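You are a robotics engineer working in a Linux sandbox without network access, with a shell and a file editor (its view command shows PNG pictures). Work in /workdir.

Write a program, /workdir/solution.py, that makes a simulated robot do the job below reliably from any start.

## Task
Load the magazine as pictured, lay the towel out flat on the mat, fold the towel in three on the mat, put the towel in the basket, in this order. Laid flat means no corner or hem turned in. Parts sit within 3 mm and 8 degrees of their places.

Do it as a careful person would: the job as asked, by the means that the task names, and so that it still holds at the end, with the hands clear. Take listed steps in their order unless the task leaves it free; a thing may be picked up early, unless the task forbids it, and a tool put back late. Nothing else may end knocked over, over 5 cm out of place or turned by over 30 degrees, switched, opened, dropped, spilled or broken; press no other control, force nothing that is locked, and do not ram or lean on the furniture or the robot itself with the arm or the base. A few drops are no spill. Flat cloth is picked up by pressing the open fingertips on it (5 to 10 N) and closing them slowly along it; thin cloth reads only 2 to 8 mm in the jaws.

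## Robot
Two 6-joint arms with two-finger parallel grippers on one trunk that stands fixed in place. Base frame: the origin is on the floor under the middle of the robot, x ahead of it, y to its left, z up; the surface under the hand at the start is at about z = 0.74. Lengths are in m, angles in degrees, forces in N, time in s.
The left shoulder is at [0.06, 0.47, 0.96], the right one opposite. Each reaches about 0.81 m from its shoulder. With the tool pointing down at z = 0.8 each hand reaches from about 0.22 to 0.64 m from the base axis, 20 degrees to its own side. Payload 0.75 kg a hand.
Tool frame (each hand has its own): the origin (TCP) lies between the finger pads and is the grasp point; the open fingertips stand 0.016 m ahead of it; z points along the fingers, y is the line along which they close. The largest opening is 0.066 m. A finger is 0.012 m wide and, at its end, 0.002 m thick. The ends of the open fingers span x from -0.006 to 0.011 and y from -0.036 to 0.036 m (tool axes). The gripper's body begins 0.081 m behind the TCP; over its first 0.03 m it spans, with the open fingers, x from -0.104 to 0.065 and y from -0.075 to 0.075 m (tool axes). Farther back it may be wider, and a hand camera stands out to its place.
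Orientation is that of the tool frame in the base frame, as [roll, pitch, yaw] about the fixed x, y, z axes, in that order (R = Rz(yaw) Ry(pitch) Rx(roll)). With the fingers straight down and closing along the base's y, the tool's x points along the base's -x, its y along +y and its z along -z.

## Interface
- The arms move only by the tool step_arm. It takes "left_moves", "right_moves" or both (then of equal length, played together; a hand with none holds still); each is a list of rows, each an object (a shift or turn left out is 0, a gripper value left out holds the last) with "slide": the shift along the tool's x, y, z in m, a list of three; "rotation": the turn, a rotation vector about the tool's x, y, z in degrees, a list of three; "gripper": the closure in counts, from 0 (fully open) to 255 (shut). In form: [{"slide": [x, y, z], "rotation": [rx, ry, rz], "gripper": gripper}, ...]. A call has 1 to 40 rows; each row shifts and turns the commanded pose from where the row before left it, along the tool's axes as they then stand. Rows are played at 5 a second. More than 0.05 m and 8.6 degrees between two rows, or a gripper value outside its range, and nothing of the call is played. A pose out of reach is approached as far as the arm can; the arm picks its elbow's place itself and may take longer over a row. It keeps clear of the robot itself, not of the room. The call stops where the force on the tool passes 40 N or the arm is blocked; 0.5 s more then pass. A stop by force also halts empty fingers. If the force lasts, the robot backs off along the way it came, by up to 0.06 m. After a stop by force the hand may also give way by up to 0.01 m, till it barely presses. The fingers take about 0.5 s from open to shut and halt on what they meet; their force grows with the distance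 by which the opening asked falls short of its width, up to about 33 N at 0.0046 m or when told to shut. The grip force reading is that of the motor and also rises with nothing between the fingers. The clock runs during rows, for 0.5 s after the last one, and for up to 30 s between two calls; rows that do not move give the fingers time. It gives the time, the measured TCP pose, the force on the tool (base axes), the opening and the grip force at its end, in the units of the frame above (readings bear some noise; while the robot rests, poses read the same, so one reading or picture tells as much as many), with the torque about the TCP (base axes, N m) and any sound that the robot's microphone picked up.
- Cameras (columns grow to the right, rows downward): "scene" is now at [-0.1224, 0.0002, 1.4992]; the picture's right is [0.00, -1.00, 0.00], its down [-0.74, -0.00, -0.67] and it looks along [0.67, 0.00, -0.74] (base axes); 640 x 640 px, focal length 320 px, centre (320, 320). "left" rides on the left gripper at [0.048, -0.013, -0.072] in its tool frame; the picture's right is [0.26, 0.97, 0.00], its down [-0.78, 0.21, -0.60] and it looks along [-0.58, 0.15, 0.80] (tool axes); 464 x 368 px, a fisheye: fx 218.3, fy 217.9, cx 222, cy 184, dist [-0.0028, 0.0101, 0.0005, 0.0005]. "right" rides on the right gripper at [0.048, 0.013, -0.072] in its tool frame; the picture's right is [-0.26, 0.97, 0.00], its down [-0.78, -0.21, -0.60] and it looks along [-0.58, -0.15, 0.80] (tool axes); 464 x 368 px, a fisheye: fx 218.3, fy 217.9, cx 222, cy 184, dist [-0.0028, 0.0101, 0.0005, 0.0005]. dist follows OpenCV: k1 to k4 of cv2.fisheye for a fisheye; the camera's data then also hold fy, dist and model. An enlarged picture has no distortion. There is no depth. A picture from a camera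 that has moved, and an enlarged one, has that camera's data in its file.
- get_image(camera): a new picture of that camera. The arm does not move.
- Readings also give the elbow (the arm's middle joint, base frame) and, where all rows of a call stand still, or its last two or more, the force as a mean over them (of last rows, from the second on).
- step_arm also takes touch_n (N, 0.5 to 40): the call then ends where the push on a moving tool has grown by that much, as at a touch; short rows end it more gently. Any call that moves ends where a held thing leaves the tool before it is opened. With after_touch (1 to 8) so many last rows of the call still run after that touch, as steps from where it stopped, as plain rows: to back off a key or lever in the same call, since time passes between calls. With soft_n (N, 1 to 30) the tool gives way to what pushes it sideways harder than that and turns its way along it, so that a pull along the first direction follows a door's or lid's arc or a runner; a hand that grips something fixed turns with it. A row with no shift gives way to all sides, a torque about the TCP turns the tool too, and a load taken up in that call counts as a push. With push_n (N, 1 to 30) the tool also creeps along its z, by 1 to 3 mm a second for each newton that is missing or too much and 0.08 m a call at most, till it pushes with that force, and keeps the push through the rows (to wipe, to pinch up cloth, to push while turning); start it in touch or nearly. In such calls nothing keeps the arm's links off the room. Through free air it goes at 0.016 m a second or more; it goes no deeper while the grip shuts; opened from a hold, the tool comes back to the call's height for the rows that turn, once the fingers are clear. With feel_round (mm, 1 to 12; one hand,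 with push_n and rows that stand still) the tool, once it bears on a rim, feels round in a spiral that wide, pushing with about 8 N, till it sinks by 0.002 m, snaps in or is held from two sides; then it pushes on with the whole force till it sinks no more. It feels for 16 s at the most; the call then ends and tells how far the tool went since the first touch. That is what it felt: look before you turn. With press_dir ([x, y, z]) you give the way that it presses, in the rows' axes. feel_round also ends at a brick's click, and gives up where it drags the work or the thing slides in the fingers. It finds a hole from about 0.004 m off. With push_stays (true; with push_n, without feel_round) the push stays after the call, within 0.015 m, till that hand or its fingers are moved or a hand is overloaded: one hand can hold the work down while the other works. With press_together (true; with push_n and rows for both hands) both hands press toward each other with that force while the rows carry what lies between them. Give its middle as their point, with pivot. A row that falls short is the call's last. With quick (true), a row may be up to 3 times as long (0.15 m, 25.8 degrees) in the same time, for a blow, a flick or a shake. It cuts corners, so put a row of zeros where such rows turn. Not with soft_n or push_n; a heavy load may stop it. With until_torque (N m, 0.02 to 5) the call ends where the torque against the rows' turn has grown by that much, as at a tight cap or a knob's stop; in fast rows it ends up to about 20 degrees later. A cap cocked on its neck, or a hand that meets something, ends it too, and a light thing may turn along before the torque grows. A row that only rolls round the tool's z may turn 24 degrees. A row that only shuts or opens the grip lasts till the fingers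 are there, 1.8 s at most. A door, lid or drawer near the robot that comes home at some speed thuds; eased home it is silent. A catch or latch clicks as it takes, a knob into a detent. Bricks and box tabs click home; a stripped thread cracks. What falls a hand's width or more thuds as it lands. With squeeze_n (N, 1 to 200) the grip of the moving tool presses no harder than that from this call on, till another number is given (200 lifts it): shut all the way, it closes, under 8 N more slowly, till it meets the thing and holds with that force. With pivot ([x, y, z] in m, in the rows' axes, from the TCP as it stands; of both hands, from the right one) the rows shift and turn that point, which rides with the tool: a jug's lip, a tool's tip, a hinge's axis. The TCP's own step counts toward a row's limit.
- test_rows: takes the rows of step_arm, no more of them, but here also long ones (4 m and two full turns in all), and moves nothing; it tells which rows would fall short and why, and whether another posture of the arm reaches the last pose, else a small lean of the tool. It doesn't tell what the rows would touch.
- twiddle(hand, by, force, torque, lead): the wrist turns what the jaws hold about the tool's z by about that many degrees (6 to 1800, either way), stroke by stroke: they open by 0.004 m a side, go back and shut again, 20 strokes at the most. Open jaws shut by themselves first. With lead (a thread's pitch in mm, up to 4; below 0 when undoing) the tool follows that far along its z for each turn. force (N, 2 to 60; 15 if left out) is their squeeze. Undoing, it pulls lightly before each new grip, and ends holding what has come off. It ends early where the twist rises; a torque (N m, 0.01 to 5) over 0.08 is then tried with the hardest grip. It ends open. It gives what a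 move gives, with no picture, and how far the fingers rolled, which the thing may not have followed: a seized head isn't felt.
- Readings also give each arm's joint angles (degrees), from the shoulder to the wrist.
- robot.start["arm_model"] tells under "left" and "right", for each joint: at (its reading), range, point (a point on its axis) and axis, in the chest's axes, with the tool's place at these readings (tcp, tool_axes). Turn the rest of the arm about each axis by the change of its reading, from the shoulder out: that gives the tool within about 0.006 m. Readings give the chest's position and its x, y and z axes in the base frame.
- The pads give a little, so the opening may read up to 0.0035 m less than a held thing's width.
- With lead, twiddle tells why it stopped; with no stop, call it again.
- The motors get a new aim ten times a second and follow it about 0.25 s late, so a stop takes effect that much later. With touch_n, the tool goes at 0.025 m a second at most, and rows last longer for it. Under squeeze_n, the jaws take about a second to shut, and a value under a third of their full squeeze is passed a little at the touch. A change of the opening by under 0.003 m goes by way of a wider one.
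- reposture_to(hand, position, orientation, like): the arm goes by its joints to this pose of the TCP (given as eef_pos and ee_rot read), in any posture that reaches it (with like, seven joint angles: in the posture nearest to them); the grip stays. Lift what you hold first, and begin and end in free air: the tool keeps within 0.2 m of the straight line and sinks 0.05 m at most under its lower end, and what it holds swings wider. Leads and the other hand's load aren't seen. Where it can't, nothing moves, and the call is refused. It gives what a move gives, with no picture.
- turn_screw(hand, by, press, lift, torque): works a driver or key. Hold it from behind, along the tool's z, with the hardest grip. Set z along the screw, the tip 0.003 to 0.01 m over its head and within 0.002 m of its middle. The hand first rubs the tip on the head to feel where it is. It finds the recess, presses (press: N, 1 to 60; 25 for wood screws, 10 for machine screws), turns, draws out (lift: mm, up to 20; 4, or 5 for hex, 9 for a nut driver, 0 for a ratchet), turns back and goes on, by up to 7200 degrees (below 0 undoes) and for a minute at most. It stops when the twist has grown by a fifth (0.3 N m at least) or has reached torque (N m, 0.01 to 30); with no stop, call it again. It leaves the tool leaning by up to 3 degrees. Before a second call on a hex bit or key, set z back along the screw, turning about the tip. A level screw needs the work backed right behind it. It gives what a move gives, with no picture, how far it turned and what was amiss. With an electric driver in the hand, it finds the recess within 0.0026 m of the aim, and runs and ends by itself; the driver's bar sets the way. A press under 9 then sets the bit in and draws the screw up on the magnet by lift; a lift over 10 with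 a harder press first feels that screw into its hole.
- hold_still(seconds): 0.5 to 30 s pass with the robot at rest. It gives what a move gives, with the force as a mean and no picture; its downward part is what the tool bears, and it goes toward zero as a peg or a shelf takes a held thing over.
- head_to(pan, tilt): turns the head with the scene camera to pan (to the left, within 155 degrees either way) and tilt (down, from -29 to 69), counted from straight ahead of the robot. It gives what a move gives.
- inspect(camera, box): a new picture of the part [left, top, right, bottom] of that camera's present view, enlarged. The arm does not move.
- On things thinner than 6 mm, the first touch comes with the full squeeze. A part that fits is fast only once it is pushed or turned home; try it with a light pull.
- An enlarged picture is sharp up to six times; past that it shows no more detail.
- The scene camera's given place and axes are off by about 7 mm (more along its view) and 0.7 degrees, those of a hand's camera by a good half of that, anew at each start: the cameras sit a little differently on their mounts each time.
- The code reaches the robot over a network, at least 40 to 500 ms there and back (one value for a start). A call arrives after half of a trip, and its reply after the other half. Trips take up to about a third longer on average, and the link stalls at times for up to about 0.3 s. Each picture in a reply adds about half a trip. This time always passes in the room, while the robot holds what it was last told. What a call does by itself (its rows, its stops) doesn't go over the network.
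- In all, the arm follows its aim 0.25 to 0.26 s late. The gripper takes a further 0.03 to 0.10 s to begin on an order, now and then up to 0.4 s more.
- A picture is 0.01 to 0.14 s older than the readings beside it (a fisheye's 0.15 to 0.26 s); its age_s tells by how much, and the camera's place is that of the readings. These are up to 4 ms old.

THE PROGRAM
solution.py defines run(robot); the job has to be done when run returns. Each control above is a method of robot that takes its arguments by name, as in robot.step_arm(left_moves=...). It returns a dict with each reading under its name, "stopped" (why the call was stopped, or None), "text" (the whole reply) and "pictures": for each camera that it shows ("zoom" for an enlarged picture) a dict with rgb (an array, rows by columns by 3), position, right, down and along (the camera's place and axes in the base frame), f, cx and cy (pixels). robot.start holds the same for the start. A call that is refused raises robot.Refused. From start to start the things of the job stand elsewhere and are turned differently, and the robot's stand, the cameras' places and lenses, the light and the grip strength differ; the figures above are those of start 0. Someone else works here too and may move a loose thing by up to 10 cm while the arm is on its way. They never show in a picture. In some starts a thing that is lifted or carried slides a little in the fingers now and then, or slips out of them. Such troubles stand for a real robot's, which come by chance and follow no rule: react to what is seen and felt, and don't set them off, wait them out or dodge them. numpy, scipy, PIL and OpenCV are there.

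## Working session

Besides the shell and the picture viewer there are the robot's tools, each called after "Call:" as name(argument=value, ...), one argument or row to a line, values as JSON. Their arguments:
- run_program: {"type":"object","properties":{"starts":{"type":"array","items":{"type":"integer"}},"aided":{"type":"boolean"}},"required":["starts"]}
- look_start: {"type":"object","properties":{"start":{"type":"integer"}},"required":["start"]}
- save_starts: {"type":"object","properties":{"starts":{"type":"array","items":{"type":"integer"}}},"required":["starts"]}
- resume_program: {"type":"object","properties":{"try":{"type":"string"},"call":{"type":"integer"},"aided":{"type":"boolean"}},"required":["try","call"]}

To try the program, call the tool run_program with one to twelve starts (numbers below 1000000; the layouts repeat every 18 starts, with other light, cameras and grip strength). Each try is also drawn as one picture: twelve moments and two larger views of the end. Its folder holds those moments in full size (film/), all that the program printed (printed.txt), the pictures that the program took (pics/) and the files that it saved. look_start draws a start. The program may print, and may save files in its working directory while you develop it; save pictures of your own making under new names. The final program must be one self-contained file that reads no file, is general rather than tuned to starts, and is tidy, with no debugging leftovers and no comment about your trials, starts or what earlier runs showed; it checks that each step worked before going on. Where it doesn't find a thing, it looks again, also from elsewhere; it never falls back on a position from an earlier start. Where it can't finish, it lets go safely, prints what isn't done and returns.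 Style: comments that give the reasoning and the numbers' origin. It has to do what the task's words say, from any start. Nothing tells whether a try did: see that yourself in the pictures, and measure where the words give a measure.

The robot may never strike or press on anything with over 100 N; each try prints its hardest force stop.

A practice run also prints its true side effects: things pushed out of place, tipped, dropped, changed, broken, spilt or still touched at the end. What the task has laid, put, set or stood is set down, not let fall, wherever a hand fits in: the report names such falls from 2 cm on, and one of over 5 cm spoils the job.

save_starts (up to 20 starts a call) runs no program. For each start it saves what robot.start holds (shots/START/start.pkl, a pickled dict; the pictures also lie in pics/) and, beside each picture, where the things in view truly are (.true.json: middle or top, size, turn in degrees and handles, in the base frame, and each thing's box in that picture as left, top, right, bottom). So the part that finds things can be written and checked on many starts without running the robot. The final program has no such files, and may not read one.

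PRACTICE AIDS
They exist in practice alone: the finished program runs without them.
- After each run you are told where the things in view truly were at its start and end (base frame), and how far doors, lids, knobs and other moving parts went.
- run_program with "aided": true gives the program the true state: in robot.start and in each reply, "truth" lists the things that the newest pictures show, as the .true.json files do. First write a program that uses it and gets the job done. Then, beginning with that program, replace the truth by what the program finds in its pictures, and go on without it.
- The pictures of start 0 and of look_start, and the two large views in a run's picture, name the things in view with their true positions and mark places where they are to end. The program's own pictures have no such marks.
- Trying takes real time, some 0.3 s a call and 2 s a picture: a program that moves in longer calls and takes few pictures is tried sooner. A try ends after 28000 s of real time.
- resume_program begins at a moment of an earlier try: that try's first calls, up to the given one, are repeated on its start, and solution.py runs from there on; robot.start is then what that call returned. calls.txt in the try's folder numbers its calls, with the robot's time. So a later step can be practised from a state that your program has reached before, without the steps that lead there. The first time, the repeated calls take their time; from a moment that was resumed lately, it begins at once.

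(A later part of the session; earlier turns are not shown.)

```bash
cd /workdir && cat src/g_hands.py
```

```text
# ----------------------------------------------------------------------------
# Handling cloth
# ----------------------------------------------------------------------------

PINCH = 0.048                   # the opening that a pinch starts from; narrower ones may raise no pleat
ROCK = 3                        # degrees, more than the slope that may lie unknown under the fingers
CLOTH_THICKNESS = 0.0035        # where fingers come to rest on it
SHOULDER_STIFFNESS = 300        # N m per rad, from the force readings against the depth of a command


def hand_points(p, R):
    return p + np.vstack([HAND_BODY, finger_points(0.03)[::3]]) @ R.T


def raised(pose, height):
    return pose[0] + height * UP, pose[1]


def tilted(R, towards, angle):
    """Tool axes with the fingers swung towards a level direction by so many degrees."""
    return turn(np.radians(angle) * np.cross(towards, UP)) @ R


class Grip:
    """A pinch at p with axes R. The inner finger stays in place, so that the rest of the towel
    is not pulled, and the outer one gathers the cloth. `slope` lowers the outer finger by so
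    many degrees. At the edge of a stack it runs on the mat, `step` lower than the inner one,
    and so takes all layers along."""

    def __init__(self, p, R, opening, inward, slope, step):
        self.p, self.R, self.opening, self.inward, self.slope, self.step = p, R, opening, inward, slope, step

    def pose(self, opening, rock=0):
        """The hand's pose when it has closed to an opening, or rocked onto its outer finger."""
        opening = max(opening, 2.2 * self.step, 0.002)      # a gathered stack lies double
        angle = self.slope + rock + np.degrees(np.arcsin(self.step / opening))
        inner = self.p + self.opening / 2 * self.inward + (self.step + opening * np.radians(max(rock, 0))) * UP
        return inner - opening / 2 * tilted(self.inward, self.inward, angle), tilted(self.R, self.inward, angle)

    def heights(self, p, R):
        """How high the inner and the outer finger stand when the open hand is at a pose."""
        return p[2] + np.array([0.5, -0.5]) * self.opening * R[2, 1] * np.sign(R[:, 1] @ self.inward)

    def course(self):
        """The poses between which the hand moves."""
        return [self.pose(self.opening, ROCK), self.pose(self.opening, -ROCK)] + self.poses(5 if self.step else 2)[1:]

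    def poses(self, count):
        return [self.pose(opening) for opening in np.linspace(self.opening, 0, count)]


class Hands:
    """Pinching, carrying, laying and wiping cloth."""

    def __init__(self, rig, room):
        self.rig, self.room, self.mat = rig, room, room.mat
        self.left, self.right = self.arms = rig.arms
        self.grips = {}             # by the arms that hold cloth
        self.slack = {}             # how far each hand last stood over its aim in free air

    def other(self, arm):
        return self.right if arm is self.left else self.left

    def see(self):
        """The towel as the head sees it, with the empty hands away: first found, then enlarged."""
        for arm in self.arms:
            if arm not in self.grips:
                withdraw(self.rig, self.room, arm)
        rough = Cloth(self.rig.look(), self.mat.centre * [1, 0, 1] + [0, -0.1, 0], 0.65, 0.003)
        if rough.share < 0.1:       # three layers still cover a third
            raise Trouble("the towel is not in sight")
        low, high = rough.outline.min(0), rough.outline.max(0)
        centre, half = (low + high) / 2, (high - low).max() / 2 + 0.03
        return Cloth(self.rig.look_over(centre, half), centre, half + 0.02)

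    def check_unmoved(self, cloth):
        """Someone may have moved the towel while the hands were on their way."""
        plan = cloth.plan
        view = self.rig.look_over(cloth.centre, plan.size * plan.cell / 2)
        red = plan.draw(view, CLOTH_Z, redness(view.rgb)) > RED
        if np.sum(red & (cv2.dilate(cloth.mask, disc(6)) == 0)) * plan.cell ** 2 > 0.0004:
            raise Trouble("the towel has been moved")

    # --- poses ---

    def over(self, p, R, gap=0.0, opening=0.0):
        """The pose at which the lowest corner of the finger ends is `gap` over a layer of cloth at p."""
        ground = MAT_Z if self.mat.outside(p) < 0 else TABLE_Z
        lowest = 0.006 * abs(R[2, 0]) + (opening / 2 + 0.002) * abs(R[2, 1])
        return at_height(p, ground + CLOTH_THICKNESS + lowest + gap), R

    def reaching(self, arm, p, R):
        """A pose at p with axes R, leaned away from the shoulder as far as it takes to get there."""
        R = arm.leaned_out(p, R, int(100 - np.degrees(np.arccos(np.clip(-R[2, 2], -1, 1)))))
        if R is None:
            raise OutOfReach("the %s arm cannot hold the towel there" % arm.name)
        return p, R

    def turned(self, arm, angle, p):
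        """Upright axes for the way to p, with the hand turned by an angle or as far as its wrist goes."""
        here, R = arm.aim()
        old, new = heading(here - arm.shoulder), heading(p - arm.shoulder)
        return pointing(new + np.clip(wrap(yaw_of(R) - old) + old - new + angle, -145, 145))

    def stance(self, arm, plan, yaw, slack, lean, opening=0.0, beside=None):
        """Tool axes R with level jaws that let an arm work through the poses `plan(R)`, as near to
        `yaw` and `lean` as reach and room allow. The yaw may differ by `slack` degrees; with 90,
        any will do. `beside` holds the other hand's poses, if it is to move."""
        options = [(abs(tilt - lean) + abs(off) * (0.5 if slack == 90 else 1) + flip / 9, yaw + off + flip, tilt) for tilt in range(-12, 53, 4)
                   for off in range(-slack, slack + 1, 15) for flip in ((0, 180) if slack == 90 else (0,))]
        beside = np.vstack([hand_points(*pose) for pose in beside or [self.other(arm).aim()]])
        for _, turned, tilt in sorted(options):
            try:
                poses = plan(pointing(turned, tilt))
                poses = [raised(poses[0], 0.05)] + poses + [raised(poses[-1], 0.035)]
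                # The wrist must keep one posture, as it turns wildly where it is nearly straight.
                # 1 cm of reach is kept for corrections.
                roll, bend = np.degrees([arm.solve(p + extra * unit(p - arm.shoulder), R)[3:5] for p, R in poses for extra in (0.01, -0.01)]).T
                if (np.abs(roll).max() < 85 and (bend * np.sign(bend[0])).min() > 10
                        and all(cdist(hand_points(*pose), beside).min() > 0.018 for pose in poses[1:-1])
                        and self.room.passable(arm, arm.solve(*poses[0]), poses, opening, margin=0.003)):
                    return pointing(turned, tilt)
            except OutOfReach:
                continue
        raise OutOfReach("the %s hand cannot get at the towel" % arm.name)

    # --- motions ---

    def move(self, *stages, **options):
        """Go through stages {arm: pose}, and make sure that what was held still is."""
        paths = {arm: [stage[arm] for stage in stages] for arm in stages[0]}
        try:
            reason = self.rig.move(paths, persist=True, **options)
        except OutOfReach:          # a straight line would wind the wrist up
            reason = self.rig.move(paths, persist=True, **{**options, "swing": True})
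        if reason:
            raise Trouble("a move was cut short (%s)" % reason)
        for arm in self.grips:
            if not self.holds(arm):
                raise Trouble("the towel slipped from the %s hand" % arm.name)

    def holds(self, arm):
        """Thin cloth reads 2 to 8 mm in the jaws, and empty jaws 0."""
        return arm.opening > 0.0008

    def hover(self, arm, pose, opening):
        travel(self.rig, self.room, arm, *raised(pose, 0.05), opening, TABLE_Z + 0.11)

    def rise(self, arms):
        """Go 4 cm up, leaning further where the reach ends."""
        self.move({arm: self.reaching(arm, *raised(arm.aim(), 0.04)) for arm in arms}, speed=0.08)

    def shortfall(self, arm, force):
        """How much deeper a hand must be sent to press with this force. The force readings are
        mostly friction, but a soft arm presses by staying behind its aim."""
        p, aim = arm.pose()[0], arm.aim()[0]
        return force * norm((aim - arm.shoulder)[:2]) ** 2 / SHOULDER_STIFFNESS + self.slack[arm] - (p - aim)[2]

    def press(self, poses, force, opening=None, start=0.008):
        """Come down on the cloth from `start` over these poses, till each hand presses with this
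        force. Returns how far over the poses the aims must lie for that."""
        heights = dict.fromkeys(poses, start)
        self.move({arm: raised(pose, start) for arm, pose in poses.items()}, speed=0.08, opening=opening, rest=1)
        self.slack = {arm: np.clip((arm.pose()[0] - arm.aim()[0])[2], -0.002, 0.002) for arm in poses}
        for _ in range(12):
            missing = {arm: self.shortfall(arm, force) for arm in poses}
            # 4 mm over the expected top, a hand that is behind has not necessarily met anything.
            going = [arm for arm in poses if missing[arm] > (0.0007 if heights[arm] < 0.004 else -0.002)]
            if not going:
                return {arm: heights[arm] - missing[arm] for arm in poses}
            for arm in going:
                heights[arm] -= np.clip(missing[arm] + 0.001, 0.002, 0.005)
            self.move({arm: raised(pose, heights[arm]) for arm, pose in poses.items()}, speed=0.03, rest=1)
        raise Trouble("the fingers met nothing")

    def grip_for(self, p, R, opening, inward, step=0.0):
        inward = unit(at_height(R[:, 1], 0)) * np.sign(R[:, 1] @ inward)
        inner, outer = (self.over(p + sign * opening / 2 * inward, R, -CLOTH_THICKNESS if step else 0)[0][2] for sign in (1, -1))
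        return Grip(at_height(p, inner), R, opening, inward, np.degrees((inner - outer) / opening), step)

    def level(self, grips, force, start):
        """Press both finger ends of each hand on the cloth. If only the outer one bore, the cloth
        would slide away under the other; if only the inner one, it would stay flat. So the hand
        rocks from one onto the other, and notes how high each stands. Returns as `press` does."""
        heights = self.press({arm: grip.pose(grip.opening, ROCK) for arm, grip in grips.items()}, force,
                             max(grip.opening for grip in grips.values()), start)
        first = {arm: grip.heights(*arm.pose()) for arm, grip in grips.items()}
        self.move({arm: raised(grip.pose(grip.opening, -ROCK), heights[arm]) for arm, grip in grips.items()}, rows=3, rest=1)
        for arm, grip in grips.items():
            second = grip.heights(*arm.pose())
            # Midway between the two poses the inner finger was this much too high, and the outer one that much.
            inner, outer = (first[arm] - second) * [0.5, -0.5]
            grip.slope += np.clip(np.degrees((outer - inner) / grip.opening), -ROCK, ROCK)
            heights[arm] -= np.clip(self.shortfall(arm, force), -0.003, 0.003)
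        return heights

    def pinch(self, grips, force=7, start=0.008):
        """From over the cloth: press the finger ends on it, close them along it in 2 s, and lift 2 cm."""
        heights = self.level(grips, force, start)
        opening = max(grip.opening for grip in grips.values())

        def stage(share):
            return {arm: raised(grip.pose(grip.opening * share), heights[arm]) for arm, grip in grips.items()}

        self.move(stage(1), rows=2)
        # A stack lifts the fingers as it is gathered, so the hand eases off on the way.
        for shares in np.array_split(np.linspace(0.9, 0, 10), 3 if any(grip.step for grip in grips.values()) else 1):
            self.move(*map(stage, shares), opening=opening * shares[-1], rows=1, rest=2)
            for arm in grips:
                heights[arm] += max(-self.shortfall(arm, force) - 0.001, 0)
        self.move({arm: raised(grip.pose(0), max(heights[arm], 0) + 0.02) for arm, grip in grips.items()}, speed=0.06, rest=1)
        self.grips.update({arm: grip for arm, grip in grips.items() if self.holds(arm)})
        return all(arm in self.grips for arm in grips)

    def corner_grip(self, corner, R, attempt=0):
        """The pinch with these axes that has the fingers just inside a corner, by its margins.
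        Each new attempt takes more cloth."""
        opening = PINCH + 0.006 * attempt
        if abs(corner.angle - 90) < 25:
            p = corner.point + sum((abs(leg @ R[:, 1]) * opening / 2 + margin) * leg for leg, margin in zip(corner.legs, corner.margins))
        else:
            p = corner.point + (corner.margins[0] + opening / 2) * corner.inward
        return self.grip_for(p, R, opening, corner.inward)

    def corner_stance(self, arm, corner, slack, beside=None):
        """Axes that close along a corner's first leg, with the hand facing away from its shoulder."""
        outward = heading(corner.point - arm.shoulder)
        return self.stance(arm, lambda R: self.corner_grip(corner, R, 2).course() + self.corner_grip(corner, R).poses(2),
                           outward + wrap(heading(corner.legs[0]) + 90 - outward, 180), slack, 4, PINCH, beside)

    def take(self, arm, corner, R):
        """Pinch a corner, as the hand's own camera sees it."""
        for attempt in range(3):
            grip = self.corner_grip(corner, R, attempt)
            self.hover(arm, grip.pose(grip.opening), MAX_OPENING)
            seen = Cloth(self.rig.close_up(arm, grip.p, 0.085), grip.p, 0.085)
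            # A pinch that has failed may have pushed the corner along.
            near = [c.point for c in seen.corners
                    if norm(c.point - corner.point) < (0.055 if attempt else 0.025) and c.inward @ corner.inward > 0.7]
            if near and corner.pointed:
                corner.point = min(near, key=lambda point: norm(point - corner.point))
                grip = self.corner_grip(corner, R, attempt)
            if seen.depth(grip.p) < 0 or abs(seen.depth(corner.point)) > 0.025:
                raise Trouble("the towel's corner is not where it was")
            if self.pinch({arm: grip}):
                return
        raise Trouble("the %s hand got no hold of the towel" % arm.name)

    def take_anywhere(self, arm, cloth):
        """Pinch a heap that offers no corner, from a height that allows for many layers."""
        places = cloth.outline[::20] + 0.04 * unit(cloth.centre - cloth.outline[::20])
        for p in sorted(places[cloth.depth(places) > 0.02], key=lambda p: norm(p - arm.shoulder)):
            def grip(R):
                return self.grip_for(p, R, 0.056, cloth.centre - p)

            try:
                R = self.stance(arm, lambda R: grip(R).course(), heading(p - arm.shoulder), 90, 4, 0.056)
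            except OutOfReach:
                continue
            self.hover(arm, raised(grip(R).pose(0.056), 0.03), MAX_OPENING)
            if self.pinch({arm: grip(R)}, start=0.03):
                return grip(R).inward
            raise Trouble("the %s hand got no hold of the towel" % arm.name)
        raise OutOfReach("the towel is out of the %s hand's reach" % arm.name)

    def let_go(self, *arms):
        """Set the held cloth down, open the fingers and rise."""
        poses = {arm: [self.over(*arm.aim(), gap, 0.03) for gap in np.arange(0.005, 0.04, 0.004)] for arm in arms}
        self.move({arm: next((pose for pose in poses[arm] if self.room.clearance(*pose, 0.03) > 0.002), arm.aim()) for arm in arms}, speed=0.06)
        for arm in arms:
            del self.grips[arm]
        self.move({arm: arm.aim() for arm in arms}, opening=0.03, rest=2)
        self.rise(arms)

    def give_up_hold(self):
        """After a mishap: lay down whatever is held, on the mat if it hangs free."""
        held, self.grips = [arm for arm in self.grips if self.holds(arm)], {}
        for arm in self.arms:
            if arm not in held:
                self.rig.grip(arm, 0.03, 2)
                withdraw(self.rig, self.room, arm)
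        for arm in held:
            p, R = arm.aim()
            if p[2] > MAT_Z + 0.1:
                p, R = at_height(self.mat.point([-0.05, 0.1 * arm.side]), p[2]), self.turned(arm, 0, self.mat.centre)
                self.rig.go(arm, *self.reaching(arm, p, R), speed=0.12, swing=True, persist=True)
            lows = (self.reaching(arm, at_height(p, z), R) for z in np.arange(MAT_Z + 0.02, p[2], 0.02))
            low = next((pose for pose in lows if self.room.passable(arm, arm.goal, [pose], 0.03)), arm.aim())
            self.rig.go(arm, *low, speed=0.12, persist=True)
            self.rig.grip(arm, 0.03, 2)

    def fingertips(self, ways, force):
        """Press a fingertip of each hand, shut, on the first point of its way along the cloth.
        Returns a function that gives the stage at a share of the ways."""
        axes, beside = {}, None
        for arm in sorted(ways, key=lambda arm: -norm(ways[arm][-1] - arm.shoulder)):
            axes[arm] = self.stance(arm, lambda R: [self.over(p, R) for p in ways[arm]], heading(ways[arm][0] - arm.shoulder),
                                    90, 16, beside=beside or [parked(self.other(arm))])
            beside = [self.over(p, axes[arm]) for p in ways[arm]]
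        # The hand that is nearest to the other's place goes first.
        for arm in sorted(ways, key=lambda arm: norm(arm.aim()[0] - ways[self.other(arm)][0])):
            self.hover(arm, self.over(ways[arm][0], axes[arm]), 0.0)
        heights = self.press({arm: self.over(ways[arm][0], axes[arm]) for arm in ways}, force)
        return lambda share: {arm: self.over(start + share * (end - start), axes[arm], heights[arm]) for arm, (start, end) in ways.items()}

    def tug(self, ways):
        """Slide a fingertip of each hand from start to end, taking the cloth along.
        Cloth that is pulled too hard keeps wrinkles, so this ends once the hands fall behind."""
        stage = self.fingertips(ways, 3)

        def behind():
            return sum((arm.aim()[0] - arm.pose()[0]) @ unit(end - start) for arm, (start, end) in ways.items())

        first, longest = behind(), max(norm(end - start) for start, end in ways.values())
        for share in np.linspace(0, 1, int(np.ceil(longest / 0.006)) + 1)[1:]:
            self.move(stage(share), speed=0.03, rest=1)
            if behind() - first > 0.016:
                break
        self.rise(ways)
```

```bash
cd /workdir && cat src/a_geometry.py src/b_arm.py
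```

```text
import re

import cv2
import numpy as np
from scipy import ndimage
from scipy.optimize import least_squares
from scipy.spatial.distance import cdist
from scipy.spatial.transform import Rotation

# ----------------------------------------------------------------------------
# Geometry and cameras
# ----------------------------------------------------------------------------

TABLE_Z = 0.740                 # the task gives the working surface's height
MAT_Z = TABLE_Z + 0.004         # the mat is a 4 mm sheet ...
MAT_SIDE = 0.36                 # ... and square, which makes it the calibration target
UP = np.array([0.0, 0.0, 1.0])
DOWN = np.diag([-1.0, 1.0, -1.0])   # fingers straight down, closing along the base's y


class Trouble(Exception):
    """A step could not be done or did not work."""


class OutOfReach(Trouble):
    """The arm has no posture for a pose."""


def norm(v, axis=-1):
    return np.linalg.norm(v, axis=axis)


def unit(v):
    v = np.asarray(v, float)
    return v / np.maximum(norm(v), 1e-12)[..., None]


def at_height(p, z):
    return np.array([p[0], p[1], z])


def heading(v):
    """Direction of a vector on the table, in degrees."""
    return np.degrees(np.arctan2(v[1], v[0]))


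def direction(angle):
    return np.array([np.cos(np.radians(angle)), np.sin(np.radians(angle)), 0.0])


def wrap(angle, period=360):
    return (angle + period / 2) % period - period / 2


def turn(vector):
    """Rotation matrix of a rotation vector in radians."""
    return cv2.Rodrigues(np.asarray(vector, float))[0]


def turn_vector(R):
    return Rotation.from_matrix(R).as_rotvec()


def rot_y(a):
    c, s = np.cos(a), np.sin(a)
    return np.array([[c, 0, s], [0, 1, 0], [-s, 0, c]])


def rot_z(a):
    c, s = np.cos(a), np.sin(a)
    return np.array([[c, -s, 0], [s, c, 0], [0, 0, 1]])


def pointing(yaw, lean=0.0):
    """Tool axes with level jaws: the hand's camera looks towards `yaw`, and the
    fingers lean from straight down towards that side by `lean` (degrees)."""
    return rot_z(np.radians(yaw)) @ rot_y(np.radians(-lean)) @ DOWN


def yaw_of(R):
    """The yaw that tool axes have when their fingers are swung straight down."""
    return heading(R[:, 1] - R[2, 1] / (R[2, 2] - 1) * R[:, 2]) - 90


def sample(image, pixels):
    """Bilinear samples of an image at any array of (column, row); 0 outside."""
    flat = pixels.reshape(-1, 2).astype(np.float32)
    count = len(flat)
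    grid = np.vstack([flat, np.zeros((1024 - count % 1024, 2), np.float32)]).reshape(-1, 1024, 2)
    out = cv2.remap(image, grid, None, cv2.INTER_LINEAR)
    return out.reshape(-1, *image.shape[2:])[:count].reshape(pixels.shape[:-1] + image.shape[2:])


def blur(image, sigma):
    return cv2.GaussianBlur(image.astype(np.float32), (0, 0), sigma)


def disc(radius):
    return cv2.getStructuringElement(cv2.MORPH_ELLIPSE, (2 * radius + 1, 2 * radius + 1))


def outlines(mask):
    found = cv2.findContours(mask.astype(np.uint8), cv2.RETR_EXTERNAL, cv2.CHAIN_APPROX_NONE)[0]
    return [c[:, 0] for c in sorted(found, key=cv2.contourArea, reverse=True)]


def robust(residuals):
    """Residuals whose squares sum to the Cauchy loss, so that outliers count little."""
    return np.sign(residuals) * np.sqrt(np.log1p(residuals ** 2))


class View:
    """A picture with its camera: place p, axes R (columns: right, down, along) and lens."""

    def __init__(self, picture):
        self.rgb = np.asarray(picture["rgb"], np.uint8)
        self.p = np.array(picture["position"], float)
        u, _, vt = np.linalg.svd(np.array([picture[k] for k in ("right", "down", "along")], float).T)
        self.R = u @ vt
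        self.f = np.array([picture["f"], picture.get("fy", picture["f"])], float)
        # The given centre counts from the picture's corner, arrays from the first pixel's middle.
        self.c = np.array([picture["cx"], picture["cy"]], float) - 0.5
        self.dist = picture["dist"] if picture.get("model") == "fisheye" else None

    def _stretch(self, angle):
        k, s = self.dist, angle * angle
        return 1 + s * (k[0] + s * (k[1] + s * (k[2] + s * k[3])))

    def project(self, points):
        q = (np.asarray(points, float) - self.p) @ self.R
        if self.dist is None:
            return self.c + self.f * q[..., :2] / np.maximum(q[..., 2:], 1e-4)
        r = np.maximum(norm(q[..., :2]), 1e-9)
        angle = np.arctan2(r, q[..., 2])
        return self.c + self.f * q[..., :2] * (angle * self._stretch(angle) / r)[..., None]

    def bearings(self, pixels):
        """Unit rays through pixels, in the camera's own axes."""
        m = (np.asarray(pixels, float) - self.c) / self.f
        if self.dist is None:
            return unit(np.concatenate([m, np.ones_like(m[..., :1])], -1))
        r = np.maximum(norm(m), 1e-9)
        angle = r
        for _ in range(6):
            angle = r / self._stretch(angle)
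        return np.concatenate([m * (np.sin(angle) / r)[..., None], np.cos(angle)[..., None]], -1)

    def rays(self, pixels):
        return self.bearings(pixels) @ self.R.T

    def on_plane(self, pixels, z):
        """Where the rays through pixels meet the level plane at height z."""
        d = self.rays(pixels)
        return self.p + d * ((z - self.p[2]) / d[..., 2])[..., None]

    def inside(self, pixels, margin=0):
        size = np.array(self.rgb.shape[1::-1])
        return np.all((pixels >= margin) & (pixels <= size - 1 - margin), axis=-1)


class Plan:
    """A square grid on a level plane, for redrawing a picture as seen from above."""

    def __init__(self, centre, half, cell):
        self.cell = cell
        self.size = int(round(2 * half / cell)) + 1
        self.origin = np.array([centre[0] - half, centre[1] - half])

    def points(self, cells, z):
        cells = np.asarray(cells, float)
        return np.concatenate([self.origin + cells * self.cell, np.full_like(cells[..., :1], z)], -1)

    def cells(self, points):
        return (np.asarray(points, float)[..., :2] - self.origin) / self.cell

    def grid(self, z):
        return self.points(np.dstack(np.meshgrid(np.arange(self.size), np.arange(self.size))), z)

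    def draw(self, view, z, image=None):
        pixels = view.project(self.grid(z)).astype(np.float32)
        return cv2.remap(view.rgb if image is None else image, pixels, None, cv2.INTER_LINEAR)


class Rectangle:
    """A level rectangle: its middle, the heading of its first side and both side lengths."""

    def __init__(self, centre, yaw, size):
        self.centre, self.yaw, self.size = np.array(centre, float), yaw, np.array(size, float)
        self.axes = np.array([direction(yaw), direction(yaw + 90)])

    def point(self, local):
        return self.centre + np.asarray(local, float) @ self.axes

    def local(self, points):
        return (np.asarray(points, float) - self.centre) @ self.axes.T

    def corners(self):
        return self.point(np.array([[1, 1], [1, -1], [-1, -1], [-1, 1]]) * self.size / 2)

    def outside(self, points):
        """How far points lie outside the rectangle; below 0 inside."""
        return np.max(np.abs(self.local(points)) - self.size / 2, axis=-1)


# ----------------------------------------------------------------------------
# The arms
# ----------------------------------------------------------------------------

# All poses below are those of the point between the finger ends. In the tool's axes the
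# ends stand 0.016 ahead of the TCP and span x from -0.006 to 0.011 (robot's data).
FINGER_END = np.array([0.0025, 0.0, 0.016])
CAMERA_MOUNT = np.array([0.0483, -0.0128, -0.0724])     # the left hand's; the right's is mirrored
MAX_OPENING = 0.066
ROW_TIME = 0.2


class Arm:
    """Kinematics of one arm, and the errors that lie between its readings and its true pose.

    Joint angles are in radians and signed alike for both arms, so that the tool's axes are
    Rz(a0) Ry(a1 + a2) Rz(a3) Ry(a4) Rz(a5).
    """

    def __init__(self, name, start):
        model = start["arm_model"][name]
        used = [0, 1, 3, 4, 5, 6]           # the model's third joint is a fixed dummy
        self.name, self.side = name, 1 if name == "left" else -1
        self.signs = np.array([-self.side, 1, 1, -self.side, 1, -self.side])
        self.limits = np.sort(np.radians(np.array(model["range"])[used]) * self.signs[:, None], axis=1)
        shoulder, elbow, wrist = (np.array(model["point"][j]) for j in (1, 3, 5))
        self.shoulder = shoulder + start["chest position"]
        self.upper, self.fore = norm(elbow - shoulder), norm(wrist - elbow)
        self.hand = norm(np.array(model["tcp"]) - wrist)
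        # The upper arm is cranked: it leans further than the shoulder's angle says.
        forward = direction(self.signs[0] * model["at"][0])
        self.crank = (np.arctan2((elbow - shoulder) @ forward, (elbow - shoulder)[2])
                      - np.radians(model["at"][1]))
        # Stay 12 degrees short of the stretched elbow, where small errors have no answer.
        self.limits[2, 0] = self.crank + np.radians(12)
        self.offsets = np.zeros(6)          # true minus read joint angles
        self.shift = np.zeros(3)            # the shoulder's error in the mat's frame
        self.mount = np.zeros(6)            # the camera's error on its mount (shift, turn)
        # The TCP's reading is about a millimetre off the place that is given for the camera
        # on its mount; it is brought into line with that.
        self.bias, self.camera = np.zeros(3), View(start["pictures"][name])
        self.read(start)
        self.bias = self.tcp[0] + self.tcp[1] @ (CAMERA_MOUNT * [1, self.side, 1]) - self.camera.p
        self.read(start)
        # From here on this is the camera in the tool's axes.
        self.camera.p, self.camera.R = CAMERA_MOUNT * [1, self.side, 1] - FINGER_END, self.tcp[1].T @ self.camera.R
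        self.command = self.chain(self.joints)[:2]      # the pose that the rows build on
        self.goal = self.joints + self.offsets          # the true joints last aimed for
        self.drift = np.zeros(6)            # the way each joint last moved, -1 to 1
        self.trim = np.zeros(6)             # what fine positioning has added to the command

    def read(self, reply):
        coarse = np.radians(np.delete(reply[self.name + "_joint angles"], 2)) * self.signs
        R = Rotation.from_euler("xyz", reply[self.name + "_ee_rot"], degrees=True).as_matrix()
        self.tcp = reply[self.name + "_eef_pos"] - self.bias, R
        # The pose is read more finely than the joints: one least-squares step carries that over.
        p, R_coarse, axes, points = self.chain(coarse)
        jacobian = np.vstack([np.cross(axes, p - points).T / 1e-4, axes.T / 1e-3, np.eye(6) / 1e-3])
        error = np.r_[(self.tcp[0] - p) / 1e-4, turn_vector(R @ R_coarse.T) / 1e-3, np.zeros(6)]
        self.joints = coarse + np.linalg.lstsq(jacobian, error, rcond=None)[0]
        self.opening = reply[self.name + "_grip_width"]
        self.force = np.array(reply[self.name + "_contact_force"], float)

    def chain(self, a):
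        """TCP, tool axes, and each joint's axis with a point on it."""
        waist = rot_z(a[0])
        fore = waist @ rot_y(a[1] + a[2])
        rolled = fore @ rot_z(a[3])
        R = rolled @ rot_y(a[4]) @ rot_z(a[5])
        elbow = self.shoulder + self.upper * (waist @ rot_y(a[1] + self.crank))[:, 2]
        wrist = elbow + self.fore * fore[:, 2]
        axes = np.array([UP, waist[:, 1], waist[:, 1], fore[:, 2], rolled[:, 1], R[:, 2]])
        points = np.array([self.shoulder, self.shoulder, elbow, wrist, wrist, wrist])
        return wrist + self.hand * R[:, 2], R, axes, points

    def pose_of(self, true_joints):
        p, R = self.chain(true_joints)[:2]
        return p + self.shift + R @ FINGER_END, R

    def pose(self):
        """Where the finger ends truly are."""
        return self.pose_of(self.joints + self.offsets)

    def aim(self):
        """Where the finger ends were last sent."""
        return self.pose_of(self.goal)

    def solve(self, p, R, near=None):
        """True joints for a pose. The wrist's posture is the one nearest to `near`;
        without it, the one with the forearm rolled least."""
        reach = np.asarray(p, float) - R @ FINGER_END - self.hand * R[:, 2] - self.shift - self.shoulder
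        cosine = (reach @ reach - self.upper ** 2 - self.fore ** 2) / (2 * self.upper * self.fore)
        if abs(cosine) >= 1:
            raise OutOfReach("the %s arm is too short" % self.name)
        bend = np.arccos(cosine)
        lean = (np.arctan2(norm(reach[:2]), reach[2])
                - np.arctan2(self.fore * np.sin(bend), self.upper + self.fore * cosine))
        waist = np.arctan2(reach[1], reach[0])
        W = (rot_z(waist) @ rot_y(lean + bend)).T @ R
        a = np.array([waist, lean - self.crank, bend + self.crank, np.arctan2(W[1, 2], W[0, 2]),
                      np.arccos(np.clip(W[2, 2], -1, 1)), np.arctan2(W[2, 1], -W[2, 0])])
        both = a, wrap(a * [1, 1, 1, 1, -1, 1] + [0, 0, 0, np.pi, 0, np.pi], 2 * np.pi)
        if near is None:
            a = min(both, key=lambda b: abs(b[3]))
        else:
            a = min((near + wrap(b - near, 2 * np.pi) for b in both), key=lambda b: norm(b - near))
        # A few degrees are kept free for the friction allowance; the shoulder sags towards its end.
        margin = np.radians([4, 1, 0, 4, 4, 4])
        if np.any(a - self.offsets < self.limits[:, 0] + margin) or np.any(a - self.offsets > self.limits[:, 1] - margin):
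            raise OutOfReach("a joint of the %s arm is at its end" % self.name)
        return a

    def reaches(self, p, R):
        try:
            self.solve(p, R)
        except OutOfReach:
            return False
        return True

    def leaned_out(self, p, R, most=50):
        """R with the fingers leaned away from the shoulder just enough to reach p, or None.
        1 cm of reach is kept in hand for corrections."""
        outward = unit(at_height(p - self.shoulder, 0))
        for lean in range(0, most + 1, 2):
            leaned = turn(np.radians(lean) * np.cross(outward, UP)) @ R
            if self.reaches(p + 0.01 * outward, leaned):
                return leaned
        return None

    def lag(self, a, drift):
        """Command minus resting angle for joints that have moved the way `drift` says.

        A joint sags under the weight beyond it (link masses estimated from the arm's size) and
        sticks within a band that grows with that load. The degrees below are a linear fit of
        the resting errors to that torque and the direction of approach.
        """
        p, R, axes, points = self.chain(a)
        weights = [(0.8, (points[1] + points[2]) / 2), (0.7, (points[2] + points[3]) / 2), (0.9, p - 0.13 * R[:, 2])]
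        load = np.array([sum(9.81 * mass * (axes[j] @ np.cross(points[j] - centre, UP))
                             for mass, centre in weights[min(max(j, 1), 3) - 1:]) for j in range(6)])
        middle = np.array([0, -0.09, -0.34, 0, 0.05, 0]) - [0, 0.183, 0, 2.0, 0.7, 0] * load
        band = np.array([0.15, 0.5, 0.37, 0.05, 0.17, 0.15]) + [0, 0.085, 0, 0, 0, 0] * np.abs(load)
        return np.radians(middle + drift * band)

    def command_for(self, true_joints, drift):
        """The TCP command that brings the arm to rest at these joints."""
        a = true_joints - self.offsets + self.lag(true_joints, drift) + self.trim
        a[2] = max(a[2], self.crank + np.radians(9))
        return self.chain(a)[:2]

    def place_camera(self, p, R, joints, errors=None):
        """A hand camera's true place and axes from those that were read at `joints`."""
        offsets, shift, mount = errors or (self.offsets, self.shift, self.mount)
        (p0, R0), (p1, R1) = self.chain(joints)[:2], self.chain(joints + offsets)[:2]
        change = R1 @ R0.T
        return p1 + shift + change @ (p + R @ mount[:3] - p0), change @ R @ turn(mount[3:])


def rows_between(start, end, count, opening):
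    """`count` equal rows that carry the commanded pose from `start` to `end`."""
    (p0, R), (p1, R1) = start, end
    spin = turn_vector(R.T @ R1) / count
    grip = {} if opening is None else {"gripper": int(np.clip(round(255 * (1 - opening / MAX_OPENING)), 0, 255))}
    rows = []
    for _ in range(count):
        # Rounded, so that a row which is meant to stand still does.
        rows.append({"slide": (R.T @ (p1 - p0) / count).round(7).tolist(), "rotation": np.degrees(spin).round(5).tolist(), **grip})
        R = R @ turn(spin)
    return rows


class Rig:
    """The robot, moved and seen in true coordinates."""

    def __init__(self, robot):
        self.robot = robot
        self.left, self.right = Arm("left", robot.start), Arm("right", robot.start)
        self.arms = (self.left, self.right)
        self.scene = None                   # the latest whole picture of the head's camera
        self.head_fix = np.zeros(3), np.eye(3)
        self.reply = robot.start

    def take(self, reply):
        self.reply = reply
        for arm in self.arms:
            arm.read(reply)
        return reply

    # --- motion ---

    def anchor(self, arm, joints=None):
        """Make the commanded pose known again, by sending the arm to where it is, or to true joints."""
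        joints, arm.trim = arm.joints + arm.offsets if joints is None else joints, np.zeros(6)
        p, R = arm.command_for(joints, np.zeros(6))
        self.take(self.robot.reposture_to(
            hand=arm.name, position=p.tolist(),
            orientation=Rotation.from_matrix(R).as_euler("xyz", degrees=True).tolist(),
            like=np.insert(np.degrees((joints - arm.offsets) * arm.signs), 2, 0).tolist()))
        arm.command, arm.goal, arm.drift = (p, R), joints, np.zeros(6)

    def leg(self, arm, start, end, count, swing):
        """True joints along one leg: a straight line, or with `swing` even turns of the joints.
        A swing's end may name, third, the joints whose posture it is to have."""
        shares = np.arange(1, count + 1) / count
        if swing:
            return [start + share * (arm.solve(*end) - start) for share in shares]
        p0, R0 = arm.pose_of(start)
        spin = turn_vector(R0.T @ end[1])
        path = [start]
        for share in shares:
            path.append(arm.solve(p0 + share * (end[0] - p0), R0 @ turn(share * spin), path[-1]))
        return path[1:]

    def move(self, paths, speed=0.2, swing=False, opening=None, rows=0, rest=0, persist=False):
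        """Take arms through their waypoints (p, R) in step; returns why it stopped, or None.

        `opening` is set at the start, or evenly along the way if each leg is to last at least
        `rows`. `rest` rows stand still at the end.
        """
        tracks = {arm: [arm.goal] for arm in paths}
        for index in range(len(next(iter(paths.values())))):
            ends = {arm: path[index] for arm, path in paths.items()}
            count = max(rows, 1)
            for arm, end in ends.items():
                start = tracks[arm][-1]
                sweep = np.abs(self.leg(arm, start, end, 1 if swing else 6, swing)[-1] - start).max()
                # 7 degrees a row keep every joint within its speed.
                count = max(count, norm(end[0] - arm.pose_of(start)[0]) / (speed * ROW_TIME), np.degrees(sweep) / 7)
            for arm, end in ends.items():
                tracks[arm] += self.leg(arm, tracks[arm][-1], end, int(np.ceil(count)), swing)
        for arm, track in tracks.items():
            if np.abs(track[-1] - track[0]).max() > np.radians(8):
                arm.trim = np.zeros(6)      # it holds only near the place where it was found
        last = len(track) - 1

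        def opened(arm, k):
            if opening is None or k > (last if rows else 1):
                return None
            return arm.opening + (opening - arm.opening) * k / last if rows else opening

        return self.play([{arm: (track[min(k, last)], opened(arm, k)) for arm, track in tracks.items()}
                          for k in range(1, last + rest + 1)], persist)

    def go(self, arm, p, R=None, **options):
        return self.move({arm: [(np.asarray(p, float), arm.aim()[1] if R is None else R)]}, **options)

    def grip(self, arm, opening, rest):
        return self.play([{arm: (arm.goal, opening)}] + [{arm: (arm.goal, None)}] * rest)

    def play(self, steps, persist=False):
        """Turn steps {arm: (true joints, opening)} into rows, with an allowance for each joint's
        friction, and play them. The robot stops whenever something slips from between the
        fingers; with `persist`, as for cloth, the rest is played all the same."""
        arms, lines = list(steps[0]), []
        now = {arm: (arm.command, arm.goal, arm.drift) for arm in arms}
        for index, step in enumerate(steps):
            following, parts = {}, 1
            for arm, (joints, _) in step.items():
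                command, goal, drift = now[arm]
                # A joint counts as having turned round after a quarter of a degree.
                drift = np.clip(drift + np.degrees(joints - goal) / 0.125, -1, 1)
                target = arm.command_for(joints, drift)
                following[arm] = target, joints, drift
                parts = max(parts, norm(target[0] - command[0]) / 0.049,
                            np.degrees(norm(turn_vector(command[1].T @ target[1]))) / 8.4)
            rows = [rows_between(now[arm][0], following[arm][0], int(np.ceil(parts)), step[arm][1]) for arm in arms]
            lines += [(index, line) for line in zip(*rows)]
            now = following
        size = int(np.ceil(len(lines) / np.ceil(len(lines) / 40)))
        for first in range(0, len(lines), size):
            call = lines[first:first + size]
            reply = self.take(self.robot.step_arm(**{arm.name + "_moves": [line[k] for _, line in call] for k, arm in enumerate(arms)}))
            reason = reply["stopped"] or next((text for key, text in reply.items() if "short" in key), None)
            if reason:
                for arm in arms:
                    self.anchor(arm)
                slip = re.search(r"row (\d+).*left the tool", reason)
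                if persist and slip:
                    index = call[min(int(slip[1]), len(call)) - 1][0]
                    return self.play(steps[index + 1:] or steps[-1:], persist)
                return reason
        for arm in arms:
            arm.command, arm.goal, arm.drift = now[arm]
            # Past a straight wrist the robot may have chosen another posture.
            if np.abs(arm.joints + arm.offsets - arm.goal).max() > np.radians(15):
                log('POSTURE',arm.name,np.degrees(arm.goal).round(),np.degrees(arm.joints).round())
                arm.goal = arm.joints + arm.offsets
        return None

    def correct(self, arm):
        """Add what each joint still lacks to its command; good while they go on the same way."""
        arm.trim += np.clip(arm.goal - arm.offsets - arm.joints, -0.01, 0.01)

    # --- pictures ---

    def _correct(self, view, arm):
        if arm is None:
            view.p, view.R = view.p + self.head_fix[0], self.head_fix[1] @ view.R
        else:
            view.raw = view.p, view.R, arm.joints
            view.p, view.R = arm.place_camera(*view.raw)
        return view

    def look(self, arm=None):
        """A whole picture from a hand's camera, or without an arm from the head's."""
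        name = arm.name if arm else "scene"
        view = self._correct(View(self.robot.get_image(camera=name)["pictures"][name]), arm)
        if arm is None:
            self.scene = view
        return view

    def enlarge(self, box, arm=None):
        reply = self.robot.inspect(camera=arm.name if arm else "scene", box=[int(round(b)) for b in box])
        return self._correct(View(reply["pictures"]["zoom"]), arm)

    def look_at(self, points):
        """The head's enlarged picture of the smallest square that shows all these points."""
        pixels = self.scene.project(points)
        low, high = pixels.min(0), pixels.max(0)
        width = self.scene.rgb.shape[1]
        half = min((high - low).max() / 2, width / 2)
        centre = np.clip((low + high) / 2, half, width - half)
        return self.enlarge([*(centre - half), *(centre + half)])

    def look_over(self, centre, half):
        """The head's enlarged picture of a level square."""
        return self.look_at(Rectangle(centre, 0, [2 * half, 2 * half]).corners())

    def close_up(self, arm, point, radius):
        """A hand's enlarged picture of the space around a point."""
        p, R = arm.pose()
        point = R.T @ (point - p)
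        half = min(arm.camera.f[0] * radius / norm(point - arm.camera.p), 150)
        centre = np.clip(arm.camera.project(point), half, np.array(arm.camera.rgb.shape[1::-1]) - half)
        return self.enlarge([*(centre - half), *(centre + half)], arm)
```

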